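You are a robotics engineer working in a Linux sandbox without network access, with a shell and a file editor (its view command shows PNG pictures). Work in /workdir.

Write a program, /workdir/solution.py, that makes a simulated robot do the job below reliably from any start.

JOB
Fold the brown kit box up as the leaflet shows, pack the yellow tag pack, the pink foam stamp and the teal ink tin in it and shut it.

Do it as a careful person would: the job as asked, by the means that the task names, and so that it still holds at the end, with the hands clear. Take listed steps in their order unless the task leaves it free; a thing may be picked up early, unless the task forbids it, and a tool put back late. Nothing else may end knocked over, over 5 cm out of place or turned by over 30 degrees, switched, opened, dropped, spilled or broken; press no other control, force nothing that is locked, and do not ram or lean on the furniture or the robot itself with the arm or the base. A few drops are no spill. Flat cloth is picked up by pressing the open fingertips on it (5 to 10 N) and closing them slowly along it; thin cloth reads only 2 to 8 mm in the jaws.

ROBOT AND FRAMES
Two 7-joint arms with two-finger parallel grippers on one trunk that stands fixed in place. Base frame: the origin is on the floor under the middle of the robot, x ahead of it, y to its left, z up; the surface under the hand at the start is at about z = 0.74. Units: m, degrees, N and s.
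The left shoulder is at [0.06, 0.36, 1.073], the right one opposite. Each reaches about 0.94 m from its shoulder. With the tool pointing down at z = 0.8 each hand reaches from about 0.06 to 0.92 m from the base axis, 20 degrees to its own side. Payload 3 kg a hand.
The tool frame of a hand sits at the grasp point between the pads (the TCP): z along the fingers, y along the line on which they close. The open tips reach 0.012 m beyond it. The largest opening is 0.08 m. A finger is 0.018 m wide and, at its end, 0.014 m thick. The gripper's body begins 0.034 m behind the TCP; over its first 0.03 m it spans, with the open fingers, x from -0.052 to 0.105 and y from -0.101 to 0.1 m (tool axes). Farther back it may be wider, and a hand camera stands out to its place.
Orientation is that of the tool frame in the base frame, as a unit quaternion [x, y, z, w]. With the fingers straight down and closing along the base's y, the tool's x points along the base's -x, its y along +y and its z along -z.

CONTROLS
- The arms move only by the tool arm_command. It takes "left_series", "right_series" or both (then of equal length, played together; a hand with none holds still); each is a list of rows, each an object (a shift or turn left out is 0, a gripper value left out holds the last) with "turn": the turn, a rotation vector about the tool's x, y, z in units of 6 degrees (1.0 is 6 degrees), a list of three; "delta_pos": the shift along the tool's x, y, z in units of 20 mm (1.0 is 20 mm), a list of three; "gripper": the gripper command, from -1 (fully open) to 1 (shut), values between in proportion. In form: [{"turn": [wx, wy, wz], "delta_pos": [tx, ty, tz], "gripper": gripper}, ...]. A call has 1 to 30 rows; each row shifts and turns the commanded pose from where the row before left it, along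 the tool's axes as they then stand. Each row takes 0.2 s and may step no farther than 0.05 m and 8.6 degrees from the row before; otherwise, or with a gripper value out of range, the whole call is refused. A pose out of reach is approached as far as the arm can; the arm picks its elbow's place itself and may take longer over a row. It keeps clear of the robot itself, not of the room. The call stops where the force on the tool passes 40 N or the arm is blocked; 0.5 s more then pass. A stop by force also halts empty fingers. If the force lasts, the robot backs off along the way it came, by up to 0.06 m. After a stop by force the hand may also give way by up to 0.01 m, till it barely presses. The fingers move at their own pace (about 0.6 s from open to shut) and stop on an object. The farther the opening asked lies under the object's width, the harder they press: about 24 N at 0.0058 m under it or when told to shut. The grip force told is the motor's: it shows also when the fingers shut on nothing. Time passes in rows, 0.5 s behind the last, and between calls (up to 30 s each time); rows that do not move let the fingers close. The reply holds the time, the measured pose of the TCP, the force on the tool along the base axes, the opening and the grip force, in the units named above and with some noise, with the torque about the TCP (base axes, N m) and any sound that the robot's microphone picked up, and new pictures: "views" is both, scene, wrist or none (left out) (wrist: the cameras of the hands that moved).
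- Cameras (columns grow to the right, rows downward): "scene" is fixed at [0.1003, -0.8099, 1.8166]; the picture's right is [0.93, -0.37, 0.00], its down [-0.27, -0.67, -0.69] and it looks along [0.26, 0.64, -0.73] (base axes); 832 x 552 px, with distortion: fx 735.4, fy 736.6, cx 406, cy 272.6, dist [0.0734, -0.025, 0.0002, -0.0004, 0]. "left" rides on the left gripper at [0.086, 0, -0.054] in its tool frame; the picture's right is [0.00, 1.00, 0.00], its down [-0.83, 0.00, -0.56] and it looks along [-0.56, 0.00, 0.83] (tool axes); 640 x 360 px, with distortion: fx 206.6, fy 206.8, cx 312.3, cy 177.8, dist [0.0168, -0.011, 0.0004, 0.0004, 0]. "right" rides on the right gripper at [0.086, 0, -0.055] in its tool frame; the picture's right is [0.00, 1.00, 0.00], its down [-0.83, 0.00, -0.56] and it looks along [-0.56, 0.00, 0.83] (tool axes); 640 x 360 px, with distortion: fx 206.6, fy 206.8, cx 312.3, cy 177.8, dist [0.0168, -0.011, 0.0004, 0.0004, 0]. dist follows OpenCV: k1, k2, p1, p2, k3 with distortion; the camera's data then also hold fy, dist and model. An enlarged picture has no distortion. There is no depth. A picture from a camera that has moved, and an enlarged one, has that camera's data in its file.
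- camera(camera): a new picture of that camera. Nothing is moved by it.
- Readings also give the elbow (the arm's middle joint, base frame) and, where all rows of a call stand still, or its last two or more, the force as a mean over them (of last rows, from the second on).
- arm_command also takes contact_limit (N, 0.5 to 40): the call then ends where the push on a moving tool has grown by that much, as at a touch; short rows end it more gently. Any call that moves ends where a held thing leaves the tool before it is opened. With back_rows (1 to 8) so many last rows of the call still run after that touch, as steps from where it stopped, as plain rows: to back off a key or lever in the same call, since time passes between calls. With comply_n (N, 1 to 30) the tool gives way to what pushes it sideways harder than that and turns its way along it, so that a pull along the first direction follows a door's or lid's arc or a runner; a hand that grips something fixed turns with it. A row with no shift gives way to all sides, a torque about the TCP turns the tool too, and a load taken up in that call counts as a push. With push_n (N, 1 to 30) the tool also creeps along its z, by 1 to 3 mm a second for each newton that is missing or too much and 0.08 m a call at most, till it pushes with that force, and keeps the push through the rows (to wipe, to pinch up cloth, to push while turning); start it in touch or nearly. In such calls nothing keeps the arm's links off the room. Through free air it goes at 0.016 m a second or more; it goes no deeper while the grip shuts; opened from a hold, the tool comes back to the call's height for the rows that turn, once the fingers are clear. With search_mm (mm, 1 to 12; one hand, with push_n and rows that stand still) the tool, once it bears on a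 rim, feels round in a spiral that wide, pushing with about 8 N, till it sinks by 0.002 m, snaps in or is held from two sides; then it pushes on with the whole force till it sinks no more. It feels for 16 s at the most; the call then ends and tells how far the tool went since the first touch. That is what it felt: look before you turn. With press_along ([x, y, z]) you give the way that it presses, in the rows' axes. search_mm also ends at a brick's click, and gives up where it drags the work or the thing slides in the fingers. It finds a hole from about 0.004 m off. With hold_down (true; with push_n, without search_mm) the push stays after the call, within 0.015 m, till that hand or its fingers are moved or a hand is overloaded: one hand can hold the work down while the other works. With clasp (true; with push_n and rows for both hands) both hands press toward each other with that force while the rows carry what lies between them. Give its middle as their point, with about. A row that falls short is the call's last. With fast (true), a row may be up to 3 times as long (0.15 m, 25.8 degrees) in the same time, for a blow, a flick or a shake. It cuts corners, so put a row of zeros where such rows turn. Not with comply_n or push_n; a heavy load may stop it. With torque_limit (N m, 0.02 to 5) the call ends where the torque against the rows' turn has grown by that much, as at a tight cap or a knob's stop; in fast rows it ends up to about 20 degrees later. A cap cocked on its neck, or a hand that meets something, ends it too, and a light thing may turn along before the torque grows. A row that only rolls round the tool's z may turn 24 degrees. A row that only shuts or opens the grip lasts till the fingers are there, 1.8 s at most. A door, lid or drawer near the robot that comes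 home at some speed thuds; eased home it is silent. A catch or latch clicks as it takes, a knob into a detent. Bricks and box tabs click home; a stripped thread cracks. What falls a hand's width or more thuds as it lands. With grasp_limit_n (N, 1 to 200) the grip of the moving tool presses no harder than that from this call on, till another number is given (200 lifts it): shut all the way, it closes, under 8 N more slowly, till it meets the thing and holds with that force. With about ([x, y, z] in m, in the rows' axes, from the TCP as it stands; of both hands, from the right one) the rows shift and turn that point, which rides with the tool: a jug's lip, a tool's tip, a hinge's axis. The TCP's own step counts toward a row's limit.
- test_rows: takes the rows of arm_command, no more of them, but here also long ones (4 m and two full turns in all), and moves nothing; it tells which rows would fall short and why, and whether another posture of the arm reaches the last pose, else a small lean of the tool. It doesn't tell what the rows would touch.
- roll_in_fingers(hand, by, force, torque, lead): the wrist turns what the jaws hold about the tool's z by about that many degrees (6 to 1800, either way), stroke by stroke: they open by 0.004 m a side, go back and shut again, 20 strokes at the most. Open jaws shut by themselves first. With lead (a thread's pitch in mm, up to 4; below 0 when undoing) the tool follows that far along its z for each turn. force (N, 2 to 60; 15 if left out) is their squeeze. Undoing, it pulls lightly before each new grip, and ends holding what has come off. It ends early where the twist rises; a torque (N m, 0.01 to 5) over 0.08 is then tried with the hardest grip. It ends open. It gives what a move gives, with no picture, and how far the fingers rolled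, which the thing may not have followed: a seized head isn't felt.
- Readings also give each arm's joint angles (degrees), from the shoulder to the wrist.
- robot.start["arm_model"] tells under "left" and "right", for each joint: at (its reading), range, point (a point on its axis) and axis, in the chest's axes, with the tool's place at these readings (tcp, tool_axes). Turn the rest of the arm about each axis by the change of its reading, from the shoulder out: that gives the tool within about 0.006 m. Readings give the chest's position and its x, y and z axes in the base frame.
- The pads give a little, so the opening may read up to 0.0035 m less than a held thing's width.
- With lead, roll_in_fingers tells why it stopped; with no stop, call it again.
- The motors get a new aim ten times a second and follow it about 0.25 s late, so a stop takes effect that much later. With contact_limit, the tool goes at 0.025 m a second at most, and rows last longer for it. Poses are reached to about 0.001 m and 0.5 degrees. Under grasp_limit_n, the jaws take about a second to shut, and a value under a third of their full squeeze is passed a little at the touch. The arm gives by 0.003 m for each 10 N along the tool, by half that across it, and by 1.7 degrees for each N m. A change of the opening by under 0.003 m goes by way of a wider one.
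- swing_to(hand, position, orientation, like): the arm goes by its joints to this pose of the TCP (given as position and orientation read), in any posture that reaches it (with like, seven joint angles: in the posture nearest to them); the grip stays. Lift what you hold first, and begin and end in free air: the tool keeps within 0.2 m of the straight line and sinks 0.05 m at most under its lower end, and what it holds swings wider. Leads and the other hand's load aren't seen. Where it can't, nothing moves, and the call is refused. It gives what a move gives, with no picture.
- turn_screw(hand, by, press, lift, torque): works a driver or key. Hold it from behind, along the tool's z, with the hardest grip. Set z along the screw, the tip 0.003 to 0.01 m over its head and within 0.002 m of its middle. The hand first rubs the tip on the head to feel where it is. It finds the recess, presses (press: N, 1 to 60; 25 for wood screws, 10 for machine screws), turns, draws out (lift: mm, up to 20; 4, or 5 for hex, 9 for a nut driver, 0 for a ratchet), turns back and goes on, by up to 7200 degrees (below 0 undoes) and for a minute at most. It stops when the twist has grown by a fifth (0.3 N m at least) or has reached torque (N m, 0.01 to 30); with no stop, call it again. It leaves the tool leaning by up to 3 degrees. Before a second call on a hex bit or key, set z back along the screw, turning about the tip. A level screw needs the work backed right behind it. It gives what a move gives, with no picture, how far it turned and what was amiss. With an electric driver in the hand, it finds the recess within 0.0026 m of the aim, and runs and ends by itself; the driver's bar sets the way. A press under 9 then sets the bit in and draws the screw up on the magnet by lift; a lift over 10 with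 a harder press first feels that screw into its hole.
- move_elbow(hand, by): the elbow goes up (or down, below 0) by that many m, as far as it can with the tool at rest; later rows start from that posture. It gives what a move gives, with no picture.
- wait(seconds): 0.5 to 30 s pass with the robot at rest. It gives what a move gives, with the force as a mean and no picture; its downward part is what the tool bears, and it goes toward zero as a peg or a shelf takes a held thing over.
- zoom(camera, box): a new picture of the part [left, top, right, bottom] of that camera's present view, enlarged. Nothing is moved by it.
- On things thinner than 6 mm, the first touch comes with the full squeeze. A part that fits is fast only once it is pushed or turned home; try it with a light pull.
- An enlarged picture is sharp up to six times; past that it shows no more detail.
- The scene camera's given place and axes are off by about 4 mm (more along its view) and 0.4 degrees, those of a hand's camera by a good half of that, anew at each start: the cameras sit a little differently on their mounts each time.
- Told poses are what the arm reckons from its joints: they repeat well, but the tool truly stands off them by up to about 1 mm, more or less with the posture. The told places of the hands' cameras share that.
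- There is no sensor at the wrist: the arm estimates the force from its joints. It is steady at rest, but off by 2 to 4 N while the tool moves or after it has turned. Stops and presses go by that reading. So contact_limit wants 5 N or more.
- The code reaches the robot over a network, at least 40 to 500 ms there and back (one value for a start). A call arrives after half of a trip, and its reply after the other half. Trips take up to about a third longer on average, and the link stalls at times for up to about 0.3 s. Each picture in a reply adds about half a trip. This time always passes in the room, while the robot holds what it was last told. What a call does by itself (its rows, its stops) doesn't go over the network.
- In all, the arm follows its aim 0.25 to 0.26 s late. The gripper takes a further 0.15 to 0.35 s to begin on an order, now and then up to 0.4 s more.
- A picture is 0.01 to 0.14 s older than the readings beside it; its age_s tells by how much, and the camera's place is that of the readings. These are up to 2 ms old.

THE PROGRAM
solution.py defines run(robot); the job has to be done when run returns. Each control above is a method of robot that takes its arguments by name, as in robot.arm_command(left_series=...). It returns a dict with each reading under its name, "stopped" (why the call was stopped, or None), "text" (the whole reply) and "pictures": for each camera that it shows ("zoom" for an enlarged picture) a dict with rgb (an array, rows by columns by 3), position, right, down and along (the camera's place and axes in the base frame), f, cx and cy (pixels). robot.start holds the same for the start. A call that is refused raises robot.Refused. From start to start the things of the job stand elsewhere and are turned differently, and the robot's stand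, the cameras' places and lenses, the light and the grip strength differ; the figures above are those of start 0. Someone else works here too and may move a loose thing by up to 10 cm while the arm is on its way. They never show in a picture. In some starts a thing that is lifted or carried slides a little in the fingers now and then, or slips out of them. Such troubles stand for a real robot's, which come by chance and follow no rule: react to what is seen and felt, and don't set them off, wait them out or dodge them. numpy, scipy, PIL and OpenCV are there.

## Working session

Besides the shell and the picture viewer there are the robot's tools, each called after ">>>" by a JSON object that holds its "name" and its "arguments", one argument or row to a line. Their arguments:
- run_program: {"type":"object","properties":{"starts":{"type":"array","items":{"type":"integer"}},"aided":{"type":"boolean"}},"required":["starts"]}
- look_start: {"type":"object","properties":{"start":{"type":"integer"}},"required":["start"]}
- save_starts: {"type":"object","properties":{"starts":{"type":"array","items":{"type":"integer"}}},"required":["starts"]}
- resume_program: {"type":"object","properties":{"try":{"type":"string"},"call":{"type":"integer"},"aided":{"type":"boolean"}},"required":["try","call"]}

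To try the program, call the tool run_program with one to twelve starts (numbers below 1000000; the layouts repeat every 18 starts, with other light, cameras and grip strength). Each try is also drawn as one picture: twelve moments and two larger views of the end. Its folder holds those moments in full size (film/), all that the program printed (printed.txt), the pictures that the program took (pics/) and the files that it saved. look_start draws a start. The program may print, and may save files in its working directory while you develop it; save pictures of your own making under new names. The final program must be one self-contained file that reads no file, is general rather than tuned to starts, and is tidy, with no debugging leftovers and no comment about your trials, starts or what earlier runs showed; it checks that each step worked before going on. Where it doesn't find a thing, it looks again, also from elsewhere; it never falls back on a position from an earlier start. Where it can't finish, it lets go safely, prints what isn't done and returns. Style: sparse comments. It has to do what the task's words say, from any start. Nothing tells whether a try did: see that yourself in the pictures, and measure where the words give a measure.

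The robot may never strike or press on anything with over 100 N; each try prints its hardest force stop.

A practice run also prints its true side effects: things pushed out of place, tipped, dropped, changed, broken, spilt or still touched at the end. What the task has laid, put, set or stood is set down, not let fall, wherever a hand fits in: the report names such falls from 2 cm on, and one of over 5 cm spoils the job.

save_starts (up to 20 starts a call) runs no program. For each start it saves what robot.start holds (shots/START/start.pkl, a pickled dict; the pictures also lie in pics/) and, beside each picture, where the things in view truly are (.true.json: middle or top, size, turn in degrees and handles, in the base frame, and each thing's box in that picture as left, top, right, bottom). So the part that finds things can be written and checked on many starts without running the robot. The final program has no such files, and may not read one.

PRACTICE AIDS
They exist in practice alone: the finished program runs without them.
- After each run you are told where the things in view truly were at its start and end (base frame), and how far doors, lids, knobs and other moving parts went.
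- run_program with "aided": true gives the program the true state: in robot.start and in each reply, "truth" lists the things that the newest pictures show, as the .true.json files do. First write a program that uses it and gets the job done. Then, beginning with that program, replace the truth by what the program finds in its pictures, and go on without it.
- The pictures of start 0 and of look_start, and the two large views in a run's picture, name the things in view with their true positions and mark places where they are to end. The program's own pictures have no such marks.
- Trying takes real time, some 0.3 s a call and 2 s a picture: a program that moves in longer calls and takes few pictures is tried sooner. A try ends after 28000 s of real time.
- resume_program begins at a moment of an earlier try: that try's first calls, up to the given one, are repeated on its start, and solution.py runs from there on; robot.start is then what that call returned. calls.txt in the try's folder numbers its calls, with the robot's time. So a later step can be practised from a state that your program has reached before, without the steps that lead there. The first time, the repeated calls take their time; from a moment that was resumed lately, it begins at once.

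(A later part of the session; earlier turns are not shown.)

>>> {"name": "run_program", "arguments": {
  "starts": [3],
  "aided": true
}}

```text
start 3: the program ran to its end; ended at 130 s after 56 calls; force stops 0; side effects: kit box front is still touched; kit box inner is still touched; kit box left side is still touched; picture: runs/032_start3/film.png
truly, at the start (base frame, m): brown kit box middle [0.609, -0.034, 0.747], turned -177.0 degrees; yellow tag pack middle [0.66, 0.283, 0.755], turned 99.0 degrees; brown kit box inside top [0.609, -0.035, 0.749], turned -177.0 degrees; pink foam stamp middle [0.553, 0.217, 0.756], turned -99.0 degrees; teal ink tin middle [0.542, 0.294, 0.756], turned -83.0 degrees; brown kit box right side middle [0.491, -0.039, 0.747], turned to 0.0 degrees (shut 90.0, open 0.0); brown kit box right front ear middle [0.486, 0.068, 0.747], turned to -0.0 degrees (shut 90.0, open 0.0); brown kit box right back ear middle [0.496, -0.147, 0.747], turned to 0.0 degrees (shut 90.0, open 0.0); brown kit box inner wall middle [0.601, 0.134, 0.747], turned to -0.0 degrees (shut 90.0, open 0.0); brown kit box wall top middle [0.602, 0.104, 0.747], turned to -0.0 degrees (shut 90.0, open 0.0); brown kit box front wall middle [0.604, 0.074, 0.747], turned to -0.0 degrees (shut 90.0, open 0.0); brown kit box back wall middle [0.614, -0.142, 0.747], turned to -0.0 degrees (shut 90.0, open 0.0); brown kit box right lid wing middle [0.512, -0.253, 0.747], turned to 0.0 degrees (shut 90.0, open 0.0); brown kit box left front ear middle [0.722, 0.079, 0.747], turned to -0.0 degrees (shut 90.0, open 0.0); brown kit box lid middle [0.619, -0.245, 0.747], turned to 0.0 degrees (shut 90.0, open 0.0); black work board middle [0.7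, -0.051, 0.743], turned -87.0 degrees
truly, at the end (base frame, m): brown kit box middle [0.53, -0.035, 0.747], turned -178.0 degrees; yellow tag pack middle [0.66, 0.284, 0.755], turned 99.0 degrees; brown kit box inside top [0.53, -0.037, 0.749], turned -178.0 degrees; pink foam stamp middle [0.553, 0.217, 0.756], turned -99.0 degrees; teal ink tin middle [0.542, 0.294, 0.756], turned -83.0 degrees; brown kit box right front ear middle [0.464, 0.04, 0.774], turned to 89.5 degrees (shut 90.0, open 0.0); brown kit box left side middle [0.621, -0.031, 0.774], turned to 90.5 degrees (shut 90.0, open 0.0); brown kit box inner wall middle [0.527, 0.034, 0.776], turned to 84.4 degrees (shut 90.0, open 0.0); brown kit box front wall middle [0.526, 0.047, 0.774], turned to 88.8 degrees (shut 90.0, open 0.0); brown kit box wall top middle [0.527, 0.044, 0.801], turned to 82.1 degrees (shut 90.0, open 0.0); brown kit box left back ear middle [0.632, -0.138, 0.774], turned to -11.6 degrees (shut 90.0, open 0.0); brown kit box right side middle [0.438, -0.039, 0.774], turned to 89.9 degrees (shut 90.0, open 0.0); black work board middle [0.7, -0.051, 0.743], turned -87.0 degrees; brown kit box left front ear middle [0.588, 0.046, 0.774], turned to 89.6 degrees (shut 90.0, open 0.0); brown kit box back wall middle [0.535, -0.143, 0.747], turned to 0.1 degrees (shut 90.0, open 0.0); brown kit box left lid wing middle [0.646, -0.245, 0.748], turned to 0.1 degrees (shut 90.0, open 0.0)
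truly, parts that move: brown kit box right side turns from 90 (shut) to 0 (open) degrees: 0 at the start, -4.1 to 146.3 on the way, 89.9 at the end; brown kit box right front ear turns from 90 (shut) to 0 (open) degrees: -0 at the start, -27.9 to 148 on the way, 89.5 at the end; brown kit box right back ear turns from 90 (shut) to 0 (open) degrees: 0 at the start, -27.9 to 1.4 on the way, -11.6 at the end; brown kit box inner wall turns from 90 (shut) to 0 (open) degrees: -0 at the start, -0 to 84.4 on the way, 84.4 at the end; brown kit box wall top turns from 90 (shut) to 0 (open) degrees: -0 at the start, -0 to 98.3 on the way, 82.1 at the end; brown kit box front wall turns from 90 (shut) to 0 (open) degrees: -0 at the start, -0 to 90.9 on the way, 88.8 at the end; brown kit box back wall turns from 90 (shut) to 0 (open) degrees: -0 at the start, -0.1 to 1.6 on the way, 0.1 at the end; brown kit box right lid wing turns from 90 (shut) to 0 (open) degrees: 0 at the start, 0 to 0 on the way, 0 at the end
6 4
back l[ 53.2 106.9  82.6] F[-0. -0.  0.] r[ 91.6 -39.6  29.6] F[-1. -0.  6.] Ls=90 Rs=81 Lfe=84 Rfe=85 [-0.  1.  1.] -177.0 0 sw 15 4
lifted l[ 59.6 220.5  28.5] F[-1. -1.  0.] r[ 90.7 -39.8  61.1] F[-0.  1.  0.] Lfe=84 Rfe=85 Fw=-0 Wt=1 Iw=0 [ 0.  4. 26.] -177.0 8 sw 13 6
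under l[ 60.4 207.6  28.6] F[-1. -1. -1.] r[ 90.3 -39.5  61.5] F[-1.  1.  0.] Lfe=84 Rfe=85 Fw=-0 Wt=1 Iw=0 [-1.  4. 26.] -177.0 8 sw 13 6
lowered l[ 60.2 195.7  27.3] F[-0.  4. -0.] r[ 90.8 -40.   29.6] F[-1. -0.  7.] Rs=81 Lfe=84 Rfe=85 Fw=13 Wt=9 Iw=8 [-1.  1.  1.] -177.0 0 sw 13 4
70 l[ 59.4 130.1  92.1] F[ 0.  3. -1.] Rs=81 Lfe=88 Rfe=85 Fw=64 Wt=8 Iw=7 [-1.  1.  1.] -177.0 0 sw 10 4
90 l[-50.7  95.3  98.1] F[1. 2. 0.] Rs=81 Lfe=89 Rfe=88 Fw=85 Wt=6 Iw=5 [-2.  0.  1.] -176.0 0 sw 9 4
over30 l[-49.7  92.6  85.4] F[-1.  1.  4.] Rs=81 Lfe=90 Rfe=92 Fw=90 Wt=16 Iw=14 [-1.  0.  1.] -176.0 0 sw 9 4
over50 l[-49.5  80.4  74.6] F[-1.  0.  6.] Rs=81 Lfe=90 Rfe=94 Fw=90 Wt=36 Iw=14 [-1.  0.  1.] -176.0 0 sw 10 4
over62 l[-49.4  75.1  66.3] F[-1. -0.  4.] Rs=81 Lfe=90 Rfe=96 Fw=90 Wt=48 Iw=14 [-1.  0.  1.] -176.0 0 sw 11 4
down l[-49.4  67.3  62.7] F[-1.  5.  2.] Rs=82 Lfe=100 Rfe=98 Fw=91 Wt=54 Iw=14 [-1. -1.  1.] -176.0 0 sw 11 4
down l[-49.2  64.7  54.8] F[1. 2. 5.] Rs=85 Lfe=97 Rfe=98 Fw=91 Wt=69 Iw=13 [-1. -1.  1.] -176.0 0 sw 10 4
down l[-49.7  63.7  47.6] F[0. 1. 4.] Rs=88 Lfe=93 Rfe=97 Fw=91 Wt=83 Iw=12 [-1. -1.  1.] -176.0 0 sw 7 4
down l[-49.9  62.   40.4] F[-0. -1.  4.] Rs=90 Lfe=90 Rfe=94 Fw=90 Wt=96 Iw=11 [-1. -1.  1.] -176.0 0 sw 5 4
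down l[-49.5  61.2  33.7] F[ 1. -1.  5.] Rs=91 Lfe=90 Rfe=93 Fw=90 Wt=98 Iw=20 [-1. -1.  1.] -176.0 0 sw 2 4
down l[-49.8  61.7  25.8] F[ 1. -0.  5.] Rs=91 Lfe=90 Rfe=92 Fw=90 Wt=98 Iw=31 [-1. -1.  1.] -176.0 0 sw 0 4
down l[-50.1  61.6  20.8] F[ 2. -1.  4.] Rs=91 Lfe=90 Rfe=91 Fw=90 Wt=98 Iw=36 [-1. -1.  1.] -176.0 0 sw -1 4
down l[-49.7  67.2  19.3] F[ 2. -3.  2.] Rs=91 Lfe=90 Rfe=90 Fw=90 Wt=98 Iw=40 [-1.  2.  1.] -177.0 0 sw -1 4
down l[-50.6  75.5  18.9] F[ 2. -4.  1.] Rs=91 Lfe=90 Rfe=90 Fw=90 Wt=98 Iw=47 [0. 3. 1.] -177.0 0 sw -1 4
squeeze l[-50.5  77.6  19.3] F[-1.  1.  2.] r[ 91.8 -39.1  29.4] F[-0.  3.  7.] Rs=90 Lfe=90 Rfe=90 Fw=89 Wt=86 Iw=78 [1. 3. 1.] -178.0 0 sw 0 4
0.0185 34.9
squeeze l[-50.5  77.6  19.4] F[-2.  1.  3.] r[ 91.9 -39.5  29.3] F[-0.  2.  8.] Rs=90 Lfe=90 Rfe=90 Fw=89 Wt=82 Iw=84 [1. 3. 1.] -178.0 0 sw 0 4
0.0171 34.3 [-0.0, 0.0001, 1.0731]
chest axes: [[1.0, 0.0, 0.0002], [0.0, 1.0, -0.0001], [-0.0002, 0.0001, 1.0]]
```

```bash
cd /workdir; ls; ls dev; cat dev/lib0.py; cat dev/m.py
```

```text
__pycache__
dev
pics
runs
shots
solution.py
start0
arm.py
e1.py
e10.py
e11.py
e12.py
e13.py
e14.py
e15.py
e2.py
e3.py
e4.py
e5.py
e6.py
e7.py
e8.py
e9.py
fake.py
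lib0.py
m.py
mk.sh
plan.py
rect.py
sheet.py
st.py
t.py
t2.py
import numpy as np, cv2, time
from scipy.spatial.transform import Rotation as Rot
np.set_printoptions(precision=4, suppress=True, linewidth=200)
def unit(v):
    v = np.asarray(v, float); return v / np.linalg.norm(v)
def rot(axis, deg):
    return Rot.from_rotvec(unit(axis) * np.radians(deg)).as_matrix()
EX, EY, EZ = np.eye(3)
DOWN = np.diag([-1.0, 1.0, -1.0])
def frame(z, x):
    z = unit(z); x = unit(np.asarray(x, float) - z * np.dot(x, z))
    return np.column_stack([x, np.cross(z, x), z])
class Rig:
    def __init__(s, robot):
        s.robot = robot; s.r = robot.start; s.cmd = {}; s.T = {}
        s.note(robot.start)
        for h in ("left", "right"): s.sync(h)
    def note(s, r):
        if "left_position" in r: s.r = r
        for t in (r.get("truth") or []):
            if isinstance(t, dict): s.T[t["name"]] = t
        return r
    def pose(s, h):
        return np.array(s.r[h + "_position"], float), Rot.from_quat(s.r[h + "_orientation"]).as_matrix()
    def sync(s, h): s.cmd[h] = s.pose(h)
    def force(s, h): return np.array(s.r[h + "_force"])
    def go(s, left=None, right=None, step=0.04, turn=8.0, hold=0, **kw):
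        """each hand: list of (p, R, width or None); same count for both"""
        ways = {h: (w if isinstance(w, list) else [w]) for h, w in (("left", left), ("right", right)) if w is not None}
        n = max(len(w) for w in ways.values())
        rows = {h: [] for h in ways}; cur = {h: s.cmd[h] for h in ways}
        for i in range(n):
            tg = {}; k = 1
            for h, w in ways.items():
                e = w[min(i, len(w) - 1)]
                p = cur[h][0] if e[0] is None else np.array(e[0], float)
                R = cur[h][1] if e[1] is None else e[1]
                g = e[2] if len(e) > 2 else None
                rv = Rot.from_matrix(cur[h][1].T @ R).as_rotvec()
                tg[h] = (p, R, g, rv)
                k = max(k, int(np.ceil(np.linalg.norm(p - cur[h][0]) / step - 1e-6)), int(np.ceil(np.degrees(np.linalg.norm(rv)) / turn - 1e-6)))
            for h, (p, R, g, rv) in tg.items():
                p0, R0 = cur[h]
                for j in range(k):
                    Rj = R0 @ Rot.from_rotvec(rv * j / k).as_matrix()
                    row = {"delta_pos": (Rj.T @ (p - p0) / k / 0.02).tolist(), "turn": (np.degrees(rv) / k / 6).tolist()}
                    if g is not None: row["gripper"] = float(np.clip(1 - g / 0.04, -1, 1))
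                    rows[h].append(row)
                cur[h] = (p, R)
        for h in rows: rows[h] += [{"delta_pos": [0, 0, 0]} for _ in range(hold)]
        m = len(next(iter(rows.values())))
        for a in range(0, m, 30):
            k2 = dict(kw)
            if a + 30 < m: k2.pop("views", None)
            r = s.note(s.robot.arm_command(**{h + "_series": rows[h][a:a + 30] for h in rows}, **k2))
            extra = [l for l in r["text"].split("\n") if not l.startswith(("time", "left_", "right_", "chest", "left joints", "right joints", "stops so far"))]
            if extra and not r["stopped"]: print("TEXT", str(extra)[-70:])
            if "short" in r["text"] and not r["stopped"]: raise RuntimeError("short")
            if r["stopped"]:
                print("STOPPED", r["stopped"][:90])
                if "blocked" in r["stopped"]: raise RuntimeError("blocked")
                for h in rows: s.sync(h)
                return r
        for h in rows: s.cmd[h] = cur[h]
        for h in rows:
            e = np.linalg.norm(s.pose(h)[0] - cur[h][0]); f = np.linalg.norm(s.force(h))
            if e > 0.004 + f * 0.0007:
                print("SHORT", h, round(e * 1000), round(f)); s.sync(h)
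        return r
    def goo(s, left=None, right=None, **kw):
        """as go, but after a stop both hands return to their aims"""
        old = dict(s.cmd)
        r = s.go(left=left, right=right, **kw)
        for _ in range(2):
            if not r["stopped"]: break
            s.sync("left"); s.sync("right")
            last = lambda w, h: old[h] if w is None else (w[-1] if isinstance(w, list) else w)
            r = s.go(left=last(left, "left"), right=last(right, "right"), **{**kw, "step": min(kw.get("step", 0.04), 0.002)})
        return r
    def swivel(s, h):
        k = 1 if h == "left" else -1
        sh = np.array([0.06, 0.36 * k, 1.073]); p, R = s.pose(h); q = np.radians(s.r[h + "_joint angles"][6])
        w = unit(p - 0.207 * R[:, 2] + 0.088 * (R[:, 0] * np.cos(q) + k * R[:, 1] * np.sin(q)) - sh)
        n = unit(np.cross(EZ, w)); e = np.array(s.r[h + "_elbow"]) - sh
        return np.degrees(np.arctan2(k * e @ n, e @ np.cross(w, n)))
    def level(s, limit=10):
        for h in ("left", "right"):
            a = s.swivel(h)
            if abs(a) > limit:
                t = s.r["time"]; r = s.note(s.robot.move_elbow(hand=h, by=0.2))
                print("level", h, round(a), round(s.swivel(h)), round(r["time"] - t, 1), r["stopped"], ((s.pose(h)[0] - s.cmd[h][0]) * 1000).round(1))
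    def show(s, tag, hands=("left", "right")):
        o = tag
        for h in hands:
            p, R = s.pose(h)
            o += f" | {h[0]} p={p} e={(p - s.cmd[h][0]) * 1000} a={np.degrees(Rot.from_matrix(s.cmd[h][1].T @ R).magnitude()):.1f} F={s.force(h)} w={s.r[h + '_width']}"
        print(o)
SHORT = {"left side": "Ls", "right side": "Rs", "left front ear": "Lfe", "right front ear": "Rfe", "front wall": "Fw", "wall top": "Wt", "inner wall": "Iw",
         "left back ear": "Lbe", "right back ear": "Rbe", "back wall": "Bw", "lid": "Lid", "left lid wing": "Lw", "right lid wing": "Rw", "lid flap": "Fl"}
DEC = 0
def angles(r):
    T = {t["name"]: t for t in (r.get("truth") or [])}
    o = " ".join(f"{v}={T['brown kit box ' + k]['now']:.{DEC}f}" for k, v in SHORT.items() if "brown kit box " + k in T)
    b = T.get("brown kit box")
    if b: o += f" box={b['centre']} yaw={b['yaw']} tilt={b['tilt']}"
    return o
class Box:
    def __init__(s, g): s.g = g; s.update()
    def stage(s, name):
        if getattr(s.g.robot, "fake", False): s.g.robot.tag = name
    def update(s):
        if getattr(s.g.robot, "fake", False) and hasattr(s, "c"): return
        b = s.g.T["brown kit box"]; s.c = np.array([b["centre"][0], b["centre"][1], 0.746]); s.B = rot(EZ, b["yaw"] - 180)
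    def W(s, x, y, z): return s.c + s.B @ np.array([x, y, z])
    def tip(s, x, y, z, R, w=None, off=(0, 0, 0)):
        return (s.W(x, y, z) - (s.B @ R) @ (np.array(off) + [0, 0, 0.0123]), s.B @ R, w)
    def where(s, h):
        p, R = s.g.pose(h); return (s.B.T @ (p + 0.0123 * R[:, 2] - s.c) * 1000).round(1)
    def log(s, tag, r, names=None, hands=("left", "right")):
        a = angles(r)
        if names: a = " ".join(t for t in a.split(" box=")[0].split() if t.split("=")[0] in names)
        b = s.g.T["brown kit box"]
        print(tag, *[f"{h[0]}{s.where(h)} F{(s.B.T @ s.g.force(h)).round(0)}" for h in hands], a, (s.B.T @ (np.array(b["centre"]) - s.c) * 1000).round(0), b["yaw"], b["tilt"], "sw", round(s.g.swivel("left")), round(s.g.swivel("right")))
def one_row(cur, tg):
    return {"delta_pos": (cur[1].T @ (tg[0] - cur[0]) / 0.02).tolist(), "turn": (np.degrees(Rot.from_matrix(cur[1].T @ tg[1]).as_rotvec()) / 6).tolist()}
def probe(g, left, right):
    out = {}
    for h, w in (("left", left), ("right", right)):
        if w is None: continue
        cur = g.cmd[h]; rows = []
        for e in w: rows.append(one_row(cur, e)); cur = e[:2]
        out[h + "_series"] = rows
    return g.robot.test_rows(**out)
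def pose(az, lean=0, laz=None):
    laz = az if laz is None else laz
    R = frame(-EZ, [np.cos(np.radians(az)), np.sin(np.radians(az)), 0])
    return rot([-np.sin(np.radians(laz)), np.cos(np.radians(laz)), 0], lean) @ R
def low(R, w=0.0): return abs(R[2, 0]) * .0085 + abs(R[2, 1]) * (w / 2 + .0137)
def shove(g, b, S):
    tip = b.tip; D = rot(EY, -8) @ DOWN; o = (0.0085, 0, 0)
    g.go(left=tip(0.095, 0.156, 0.1, D, 0.0, o), right=tip(0.139, -0.245, 0.1, D, 0.0, o))
    g.go(left=tip(0.095, 0.156, 0.008, D, None, o), right=tip(0.139, -0.245, 0.008, D, None, o))
    r = g.goo(left=tip(0.095, 0.156, 0.0005, D, None, o), right=tip(0.139, -0.245, 0.0005, D, None, o), step=0.002, hold=1); b.log("down", r, ["Rs"])
    r = g.goo(left=tip(0.089 - S, 0.156, 0.0005, D, None, o), right=tip(0.1327 - S, -0.245, 0.0005, D, None, o), step=0.008); b.log("pushed", r, ["Rs"])
    r = g.go(left=tip(0.1 - S, 0.156, 0.1, D, None, o), right=tip(0.14 - S, -0.245, 0.1, D, None, o), views="both")
    b.c = b.W(-S, 0, 0); b.update()
def run(robot):
    g = Rig(robot); b = Box(g); N = ["Ls", "Rs", "Lfe", "Rfe"]
    b.stage("shove"); shove(g, b, 0.08)
    g.go(left=b.tip(0.05, 0.15, 0.12, nat("left", 10), 0.08), right=b.tip(-0.05, -0.2, 0.12, nat("right", 10), 0.08))
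    sides(g, b); b.update(); b.stage("ears")
    grab(g, b, "right", 1, -0.04, left=up(ear_pose(b, "left", -1, -35, gap=0.005), 0.08))
    ear(g, b, "left", -1, out=0.005, N=N)
    ear(g, b, "left", 1, N=N)
    b.stage("front"); front2(g, b); b.stage("roll"); roll(g, b)
```

```bash
cd /workdir; cat dev/st.py; cat runs/032_start3/calls.txt | cut -c1-150 | tail -30
```

```text
SIDE = {"left": 1, "right": -1}
FT, FW = 0.0137, 0.0085
def nat(h, lean, roll=0): return rot(EY, roll) @ pose(90 * SIDE[h], lean)
def finger(b, h, side, x, y, z, lean, roll, w=0.08, outer=False, back=0.0):
    """low corner of the finger on the +X (side=1) or -X side"""
    return b.tip(x, y, z, nat(h, lean, roll), w, off=(FW, SIDE[h] * side * (w / 2 + FT * outer), -back))
def up(P, dz): return (P[0] + [0, 0, dz],) + tuple(P[1:])
def pad(b, h, sg, XH, L, Y, th, roll, lean, d=0.002, below=0.008):
    t = np.radians(th)
    rr, bl = (L - d, below) if th + roll <= 90 else (L - 0.011, 0)
    x = XH + rr * np.cos(t) + 0.0015 * np.sin(t); z = 0.0015 + rr * np.sin(t) - 0.0015 * np.cos(t)
    return finger(b, h, sg, sg * x, Y, z, lean, sg * roll, back=bl)
def arc(a, c, n=7): return np.linspace(a, c, int(abs(c - a) / n) + 2)[1:]
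TOP = 156
def sides(g, b):
    XH, L = 0.0914, 0.0535; N = ["Ls", "Rs", "Lfe", "Rfe"]
    far = np.clip((b.c[0] - 0.46) / 0.18, 0, 1)
    YA, YB, LL, LR, RO = -0.04, 0.04, 15 + 10 * far, 8 + 8 * far, 20 - 6 * far
    b.stage("far")
    see = finger(b, "right", -1, -0.138, YA, -0.007, LR, -6.2, outer=True)
    pre = pad(b, "left", 1, XH, L, YB, 14, RO - 5, LL, d=-0.010, below=0.009)
    g.go(left=up(pre, 0.06), right=up(see, 0.06))
    g.go(left=up(pre, 0.008), right=up(see, 0.016))
    r = g.goo(left=pre, right=see, step=0.002, hold=1); b.log("seesaw", r, N)
    r = g.goo(left=pad(b, "left", 1, XH, L, YB, 14, RO - 5, LL, d=0.003, below=0.009), step=0.003)
    r = g.goo(right=finger(b, "right", 1, -0.044, YA, -0.007, LR, 2), step=0.002, turn=1.5, hold=1); b.log("hold", r, N)
    r = g.goo(left=[pad(b, "left", 1, XH, L, YB, t, RO, LL, d=0.003) for t in arc(14, 45)], step=0.004, turn=3)
    r = g.goo(left=[pad(b, "left", 1, XH, L, YB, t, 20 if t > 100 else RO + (20 - RO) * (t - 45) / 55, LL) for t in arc(45, TOP)], step=0.01); b.log("top", r, N)
    r = g.note(g.robot.wait(seconds=5))
    r = g.goo(left=[pad(b, "left", 1, XH, L, YB, t, 20, LL) for t in arc(TOP, 80, 12)], step=0.02, views="both"); b.log("back", r, N)
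    b.update(); b.stage("near")
    pin = finger(b, "left", -1, 0.022, YB, -0.009, 15, -14, outer=True)
    r = g.go(left=[up(pin, 0.03), up(pin, 0.015)])
    r = g.goo(left=pin, step=0.002, hold=1); b.log("pin", r, N)
    pre = pad(b, "right", -1, XH, L, YA, 0, 8, LR, d=-0.008, below=0.003)
    g.go(right=[up(g.cmd["right"], 0.025), up(pre, 0.025), up(pre, 0.008)])
    r = g.goo(right=[pre, pad(b, "right", -1, XH, L, YA, 0, 8, LR, d=0.003, below=0.003)], step=0.002)
    r = g.goo(right=[pad(b, "right", -1, XH, L, YA, t, k, LR, d=d, below=bl) for t, k, bl, d in ((5, 15, .004, .003), (10, 20, .005, .0025), (20, 20, .007, .0015), (30, 20, .008, .001), (45, 20, .008, .001))], step=0.004, turn=3); b.log("45", r, N)
    r = g.goo(right=[pad(b, "right", -1, XH, L, YA, t, 20, LR) for t in arc(45, TOP)], step=0.01); b.log("top", r, N)
    r = g.note(g.robot.wait(seconds=5))
    r = g.goo(right=[pad(b, "right", -1, XH, L, YA, t, 20, LR) for t in arc(TOP, 80, 12)], step=0.02)
    r = g.go(left=up(g.cmd["left"], 0.1), right=up(g.cmd["right"], 0.05), views="both"); b.log("end", r, N)
XS = 0.0914
def pinch(b, h, sg, Y, z=0.03, w=None, lean=12, out=0.0): return b.tip(sg * (XS + out), Y, z, nat(h, lean), w)
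def grab(g, b, h, sg, Y, **other):
    g.go(**{h: pinch(b, h, sg, Y, 0.09, 0.05, out=0.006)}, **other); g.level()
    r = g.go(**{h: [pinch(b, h, sg, Y, 0.03, 0.05, out=0.006), pinch(b, h, sg, Y, 0.03, 0.0, out=0.003), pinch(b, h, sg, Y, 0.03, 0.0)]}, hold=3)
    r = g.goo(**{h: pinch(b, h, sg, Y, 0.026)}, step=0.004); b.log("grab %s" % r[h + "_width"], r, ["Ls", "Rs"])
def ear_pose(b, h, sg, th, z=0.028, rc=0.045, gap=0.0, out=0.0):
    e = SIDE[h]; t = np.radians(th)
    u, n = np.array([-sg * np.sin(t), e * np.cos(t)]), np.array([sg * np.cos(t), e * np.sin(t)])
    p = np.array([sg * (XS + out), e * 0.078]) + rc * u + (FT * abs(n[0]) + FW * abs(n[1]) + 0.0015 + gap) * n
    return b.tip(p[0], p[1], z, nat(h, 15), 0.0)
def ear(g, b, h, sg, top=145, out=0.0, N=None):
    pre = ear_pose(b, h, sg, -35, gap=0.005)
    g.go(**{h: [up(pre, 0.055), pre]})
    r = g.goo(**{h: [ear_pose(b, h, sg, t, out=out * max(0, t - 90) / (top - 90)) for t in arc(-35, top, 10)]}, step=0.012); b.log("top", r, N)
    r = g.note(g.robot.wait(seconds=4))
    r = g.goo(**{h: [ear_pose(b, h, sg, t) for t in arc(top, 70, 15)] + [up(ear_pose(b, h, sg, 70), 0.055)]}, step=0.02, views="both"); b.log("back", r, N)
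YF, LC = 0.0818, 0.1147
def chain_pose(b, X, th, lean=25, gap=0.0, deep=0.013):
    t = np.radians(th); rr, bl = (LC + gap, deep) if th + lean <= 90 else (LC - deep, 0)
    return b.tip(X, YF + rr * np.cos(t) + 0.0015 * np.sin(t), 0.0015 + rr * np.sin(t) - 0.0015 * np.cos(t), nat("left", lean), 0.0, off=(-FW, 0, -bl))
def over_pose(b, X, ph, r=0.044):
    t = np.radians(ph)
    return b.tip(X, YF - r * np.sin(t) + 0.0015 * np.cos(t), 0.0545 + r * np.cos(t) + 0.0015 * np.sin(t), nat("left", 25 - ph / 10), 0.0, off=(-FW, 0, 0))
def front(g, b):
    N = ["Ls", "Rs", "Lfe", "Rfe", "Fw", "Wt", "Iw", "Bw"]; X = 0.06; Y = -0.04
    lifted = pinch(b, "right", 1, Y, 0.03 + 0.032, lean=12 + 4.5)
    pre = chain_pose(b, X, 22, gap=0.018)
    g.go(left=up(pre, 0.04))
    r = g.goo(left=pre, right=lifted, step=0.008); b.log("lifted", r, N)
    print([t["centre"] for k, t in g.T.items() if k.endswith("inner wall")])
    r = g.goo(left=chain_pose(b, X, 22, gap=0.002), step=0.004, views="both"); b.log("under", r, N)
    r = g.goo(left=chain_pose(b, X, 23, gap=-0.001), right=pinch(b, "right", 1, Y, 0.026), step=0.003, hold=1); b.log("lowered", r, N)
    r = g.goo(left=[chain_pose(b, X, t) for t in arc(23, 50, 5)], step=0.01); b.log("50", r, N)
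    r = g.goo(left=[chain_pose(b, X, t) for t in arc(50, 90, 5)], step=0.01, views="both"); b.log("90", r, N)
    for a, c in ((0, 20), (20, 45), (45, 75), (75, 100)):
        r = g.goo(left=[over_pose(b, X, t) for t in arc(a, c, 6)], step=0.01, views="both" if c == 100 else "none"); b.log("over%d" % c, r, N)
def fork(b, X, Y, z, roll, w, outer=False, back=0.0):
    """left hand closing along Y; a tip corner of its -Y finger"""
    return b.tip(X, Y, z, rot(EX, -roll) @ DOWN, w, off=(0, -(w / 2 + FT * outer), -back))
def chain2(b, X, th, roll=22, gap=0.0, deep=0.013):
    t = np.radians(th); rr, bl = (LC + gap, deep) if th + roll <= 90 else (LC - deep, 0)
    return fork(b, X, YF + rr * np.cos(t) + 0.0015 * np.sin(t), 0.0015 + rr * np.sin(t) - 0.0015 * np.cos(t), roll, 0.0, True, bl)
def over2(b, X, ph, w, r=0.046, roll=20):
    t = np.radians(ph)
    return fork(b, X, YF - r * np.sin(t) + 0.0015 * np.cos(t), 0.0545 + r * np.cos(t) + 0.0015 * np.sin(t), roll, w, True)
def fork2(b, X, Y, z, roll, w):
    """left hand closing along Y; the pad corner of its +Y finger"""
    return b.tip(X, Y, z, rot(EX, -roll) @ DOWN, w, off=(0, w / 2, 0))

def front2(g, b):
    N = ["Rs", "Lfe", "Rfe", "Fw", "Wt", "Iw"]; X = 0.06; Y = -0.04; L = ("left",)
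    lifted = pinch(b, "right", 1, Y, 0.03 + 0.032, lean=12 + 4.5)
    under = lambda gap: fork(b, X, 0.199 + gap, 0.046, 22, 0.0, True, 0.013)
    g.go(left=up(under(0.014), 0.04))
    r = g.goo(left=under(0.014), right=lifted, step=0.008); b.log("lifted", r, N)
    r = g.goo(left=under(0.001), step=0.004); b.log("under", r, N)
    r = g.goo(left=chain2(b, X, 23, gap=-0.001), right=pinch(b, "right", 1, Y, 0.026), step=0.003, hold=1); b.log("lowered", r, N)
    r = g.goo(left=[chain2(b, X, t) for t in arc(23, 70, 5)], step=0.01); b.log("70", r, N, L)
    X = -0.05
    r = g.goo(left=[chain2(b, X, 70)] + [chain2(b, X, t) for t in arc(70, 90, 5)], step=0.02); b.log("90", r, N, L)
def roll(g, b):
    N = ["Rs", "Lfe", "Rfe", "Fw", "Wt", "Iw"]; X = -0.05; W = 0.044; L = ("left",)
    r = g.go(left=[over2(b, X, 0, W, r=0.05)], hold=3)
    for a, c in ((0, 30), (30, 50), (50, 62)):
        r = g.go(left=[over2(b, X, t, W, r=0.05 - t / 62 * 0.006) for t in arc(a, c, 6)], step=0.01); b.log("over%d" % c, r, N, L)
    for Y, z, ro in ((.0875, .054, 20), (.0865, .046, 18), (.0855, .040, 15), (.085, .034, 12), (.085, .028, 8), (.085, .022, 4), (.085, .016, 0), (.092, .015, 0), (.1, .015, 0)):
        r = g.go(left=fork2(b, X, Y, z, ro, W), step=0.003, turn=3); b.log("down", r, N, L)
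        if r["stopped"]: return
    p, R = g.cmd["left"]
    r = g.go(left=(p, R, 0.0), hold=6, views="both"); b.log("squeeze", r, N); print(r["left_width"], r["left_finger_force"])
    r = g.note(g.robot.wait(seconds=3)); b.log("squeeze", r, N); print(r["left_width"], r["left_finger_force"], r["text"][-100:])
27 66.3 s arm_command
28 67.5 s arm_command
29 72.0 s arm_command
30 76.6 s wait
31 79.0 s arm_command
32 81.0 s arm_command
33 85.7 s arm_command
34 90.4 s wait
35 92.7 s arm_command
36 95.8 s arm_command
37 97.3 s arm_command
38 98.7 s arm_command
39 102.0 s arm_command
40 104.6 s arm_command
41 107.3 s arm_command
42 108.7 s arm_command
43 110.5 s arm_command
44 111.8 s arm_command
45 113.0 s arm_command
46 114.3 s arm_command
47 115.5 s arm_command
48 116.6 s arm_command
49 117.8 s arm_command
50 118.9 s arm_command
51 120.1 s arm_command
52 121.2 s arm_command
53 122.4 s arm_command
54 123.6 s arm_command
55 125.9 s arm_command
56 129.5 s wait
```

```bash
cd /workdir; cat runs/032_start3/printed.txt | cut -c1-230; ls runs/032_start3 runs/032_start3/pics | head -60; ls start0/pics
```

```text
down l[102.9 156.8   1.2] F[ 1. -0. -1.] r[ 147.4 -244.5    2. ] F[ 1. -1.  2.]  [0. 0. 1.] -177.0 0 sw 1 -3
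pushed l[ 17.5 157.    1.6] F[ 1. -1.  1.] r[  60.5 -245.2    1.7] F[1. 0. 1.]  [-80.  -2.   2.] -177.0 0 sw 0 -2
seesaw l[112.   29.3  18.9] F[-1. -2.  0.] r[-85.4 -31.9   4.6] F[-4.  1. 13.] Ls=0 Rs=-4 Lfe=0 Rfe=0 [-1. -2.  8.] -177.0 4 sw 25 7
hold l[100.7  31.   14.8] F[ 2. -2. -4.] r[-84.2 -31.    4.3] F[-11.  -1.  24.] Ls=15 Rs=0 Lfe=0 Rfe=0 [-1. -2.  1.] -177.0 0 sw 25 9
top l[19.9 31.9 44.1] F[ 3.  0. 14.] r[-83.7 -30.7   4.3] F[-9. -1. 22.] Ls=142 Rs=-0 Lfe=-14 Rfe=0 [-0. -1.  1.] -177.0 0 sw 25 9
back l[62.7 32.2 59.8] F[-2. -1.  1.] r[-83.5 -30.4   4.5] F[-8. -1. 23.] Ls=85 Rs=-0 Lfe=-12 Rfe=0 [-0. -1.  1.] -176.0 0 sw 26 9
pin l[72.8 31.7 14.6] F[-2.  1. 18.] r[-83.2 -30.3   4.5] F[-6. -0. 21.] Ls=85 Rs=-0 Lfe=-12 Rfe=0 [-0. -1.  1.] -176.0 0 sw 9 10
45 l[74.1 31.4 14.9] F[ 0. -1. 16.] r[-94.2 -30.6  44.8] F[-10.  -1.   0.] Ls=85 Rs=36 Lfe=-12 Rfe=0 [ 2. -1.  1.] -176.0 0 sw 9 1
top l[74.4 31.6 14.9] F[ 1. -0. 17.] r[-18.5 -30.7  41.1] F[-8.  2. 15.] Ls=85 Rs=143 Lfe=-12 Rfe=-16 [ 3. -1.  1.] -176.0 0 sw 9 2
end l[ 73.1  31.8 105. ] F[ 1. -2.  0.] r[-64.3 -31.7 107.3] F[ 0.  1. -1.] Ls=84 Rs=85 Lfe=-12 Rfe=-12 [2. 0. 1.] -176.0 0 sw 9 -1
grab 0.0025 l[-136.   101.7  107.7] F[-1. -1.  0.] r[ 91.2 -39.3  29.4] F[-3.  1.  7.] Ls=90 Rs=84 [-1.  2.  1.] -177.0 0 sw 7 4
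top l[-55.7  50.3  27.6] F[-0.  1.  1.] r[ 92.3 -40.2  29.5] F[ 2. -0.  6.] Ls=91 Rs=84 Lfe=-12 Rfe=148 [1. 0. 1.] -177.0 0 sw 13 4
back l[-54.4 106.9  82.4] F[ 0. -1. -1.] r[ 92.  -39.9  29.5] F[0. 1. 6.] Ls=91 Rs=81 Lfe=-12 Rfe=85 [1. 1. 1.] -177.0 0 sw 12 4
top l[50.6 50.9 27.7] F[-1. -3. -1.] r[ 91.7 -39.7  29.6] F[-1.  1.  6.] Ls=90 Rs=81 Lfe=146 Rfe=85 [-0.  1.  1.] -177.0 0 sw 16 4
back l[ 53.2 106.9  82.6] F[-0. -0.  0.] r[ 91.6 -39.6  29.6] F[-1. -0.  6.] Ls=90 Rs=81 Lfe=84 Rfe=85 [-0.  1.  1.] -177.0 0 sw 15 4
lifted l[ 59.6 220.5  28.5] F[-1. -1.  0.] r[ 90.7 -39.8  61.1] F[-0.  1.  0.] Lfe=84 Rfe=85 Fw=-0 Wt=1 Iw=0 [ 0.  4. 26.] -177.0 8 sw 13 6
under l[ 60.4 207.6  28.6] F[-1. -1. -1.] r[ 90.3 -39.5  61.5] F[-1.  1.  0.] Lfe=84 Rfe=85 Fw=-0 Wt=1 Iw=0 [-1.  4. 26.] -177.0 8 sw 13 6
lowered l[ 60.2 195.7  27.3] F[-0.  4. -0.] r[ 90.8 -40.   29.6] F[-1. -0.  7.] Rs=81 Lfe=84 Rfe=85 Fw=13 Wt=9 Iw=8 [-1.  1.  1.] -177.0 0 sw 13 4
70 l[ 59.4 130.1  92.1] F[ 0.  3. -1.] Rs=81 Lfe=88 Rfe=85 Fw=64 Wt=8 Iw=7 [-1.  1.  1.] -177.0 0 sw 10 4
90 l[-50.7  95.3  98.1] F[1. 2. 0.] Rs=81 Lfe=89 Rfe=88 Fw=85 Wt=6 Iw=5 [-2.  0.  1.] -176.0 0 sw 9 4
over30 l[-49.7  92.6  85.4] F[-1.  1.  4.] Rs=81 Lfe=90 Rfe=92 Fw=90 Wt=16 Iw=14 [-1.  0.  1.] -176.0 0 sw 9 4
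over50 l[-49.5  80.4  74.6] F[-1.  0.  6.] Rs=81 Lfe=90 Rfe=94 Fw=90 Wt=36 Iw=14 [-1.  0.  1.] -176.0 0 sw 10 4
over62 l[-49.4  75.1  66.3] F[-1. -0.  4.] Rs=81 Lfe=90 Rfe=96 Fw=90 Wt=48 Iw=14 [-1.  0.  1.] -176.0 0 sw 11 4
down l[-49.4  67.3  62.7] F[-1.  5.  2.] Rs=82 Lfe=100 Rfe=98 Fw=91 Wt=54 Iw=14 [-1. -1.  1.] -176.0 0 sw 11 4
down l[-49.2  64.7  54.8] F[1. 2. 5.] Rs=85 Lfe=97 Rfe=98 Fw=91 Wt=69 Iw=13 [-1. -1.  1.] -176.0 0 sw 10 4
down l[-49.7  63.7  47.6] F[0. 1. 4.] Rs=88 Lfe=93 Rfe=97 Fw=91 Wt=83 Iw=12 [-1. -1.  1.] -176.0 0 sw 7 4
down l[-49.9  62.   40.4] F[-0. -1.  4.] Rs=90 Lfe=90 Rfe=94 Fw=90 Wt=96 Iw=11 [-1. -1.  1.] -176.0 0 sw 5 4
down l[-49.5  61.2  33.7] F[ 1. -1.  5.] Rs=91 Lfe=90 Rfe=93 Fw=90 Wt=98 Iw=20 [-1. -1.  1.] -176.0 0 sw 2 4
down l[-49.8  61.7  25.8] F[ 1. -0.  5.] Rs=91 Lfe=90 Rfe=92 Fw=90 Wt=98 Iw=31 [-1. -1.  1.] -176.0 0 sw 0 4
down l[-50.1  61.6  20.8] F[ 2. -1.  4.] Rs=91 Lfe=90 Rfe=91 Fw=90 Wt=98 Iw=36 [-1. -1.  1.] -176.0 0 sw -1 4
down l[-49.7  67.2  19.3] F[ 2. -3.  2.] Rs=91 Lfe=90 Rfe=90 Fw=90 Wt=98 Iw=40 [-1.  2.  1.] -177.0 0 sw -1 4
down l[-50.6  75.5  18.9] F[ 2. -4.  1.] Rs=91 Lfe=90 Rfe=90 Fw=90 Wt=98 Iw=47 [0. 3. 1.] -177.0 0 sw -1 4
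squeeze l[-50.5  77.6  19.3] F[-1.  1.  2.] r[ 91.8 -39.1  29.4] F[-0.  3.  7.] Rs=90 Lfe=90 Rfe=90 Fw=89 Wt=86 Iw=78 [1. 3. 1.] -178.0 0 sw 0 4
0.0185 34.9
squeeze l[-50.5  77.6  19.4] F[-2.  1.  3.] r[ 91.9 -39.5  29.3] F[-0.  2.  8.] Rs=90 Lfe=90 Rfe=90 Fw=89 Wt=82 Iw=84 [1. 3. 1.] -178.0 0 sw 0 4
0.0171 34.3 [-0.0, 0.0001, 1.0731]
chest axes: [[1.0, 0.0, 0.0002], [0.0, 1.0, -0.0001], [-0.0002, 0.0001, 1.0]]
runs/032_start3:
calls.txt
film
film.png
pics
printed.txt
solution.py

runs/032_start3/pics:
000_left.json
000_left.png
000_right.json
000_right.png
000_scene.json
000_scene.png
006_left.json
006_left.png
006_right.json
006_right.png
006_scene.json
006_scene.png
020_left.json
020_left.png
020_scene.json
020_scene.png
032_left.json
032_left.png
032_right.json
032_right.png
032_scene.json
032_scene.png
041_left.json
041_left.png
041_scene.json
041_scene.png
046_left.json
046_left.png
046_scene.json
046_scene.png
071_left.json
071_left.png
071_scene.json
071_scene.png
000_left.json
000_left.png
000_right.json
000_right.png
000_scene.json
000_scene.png
```

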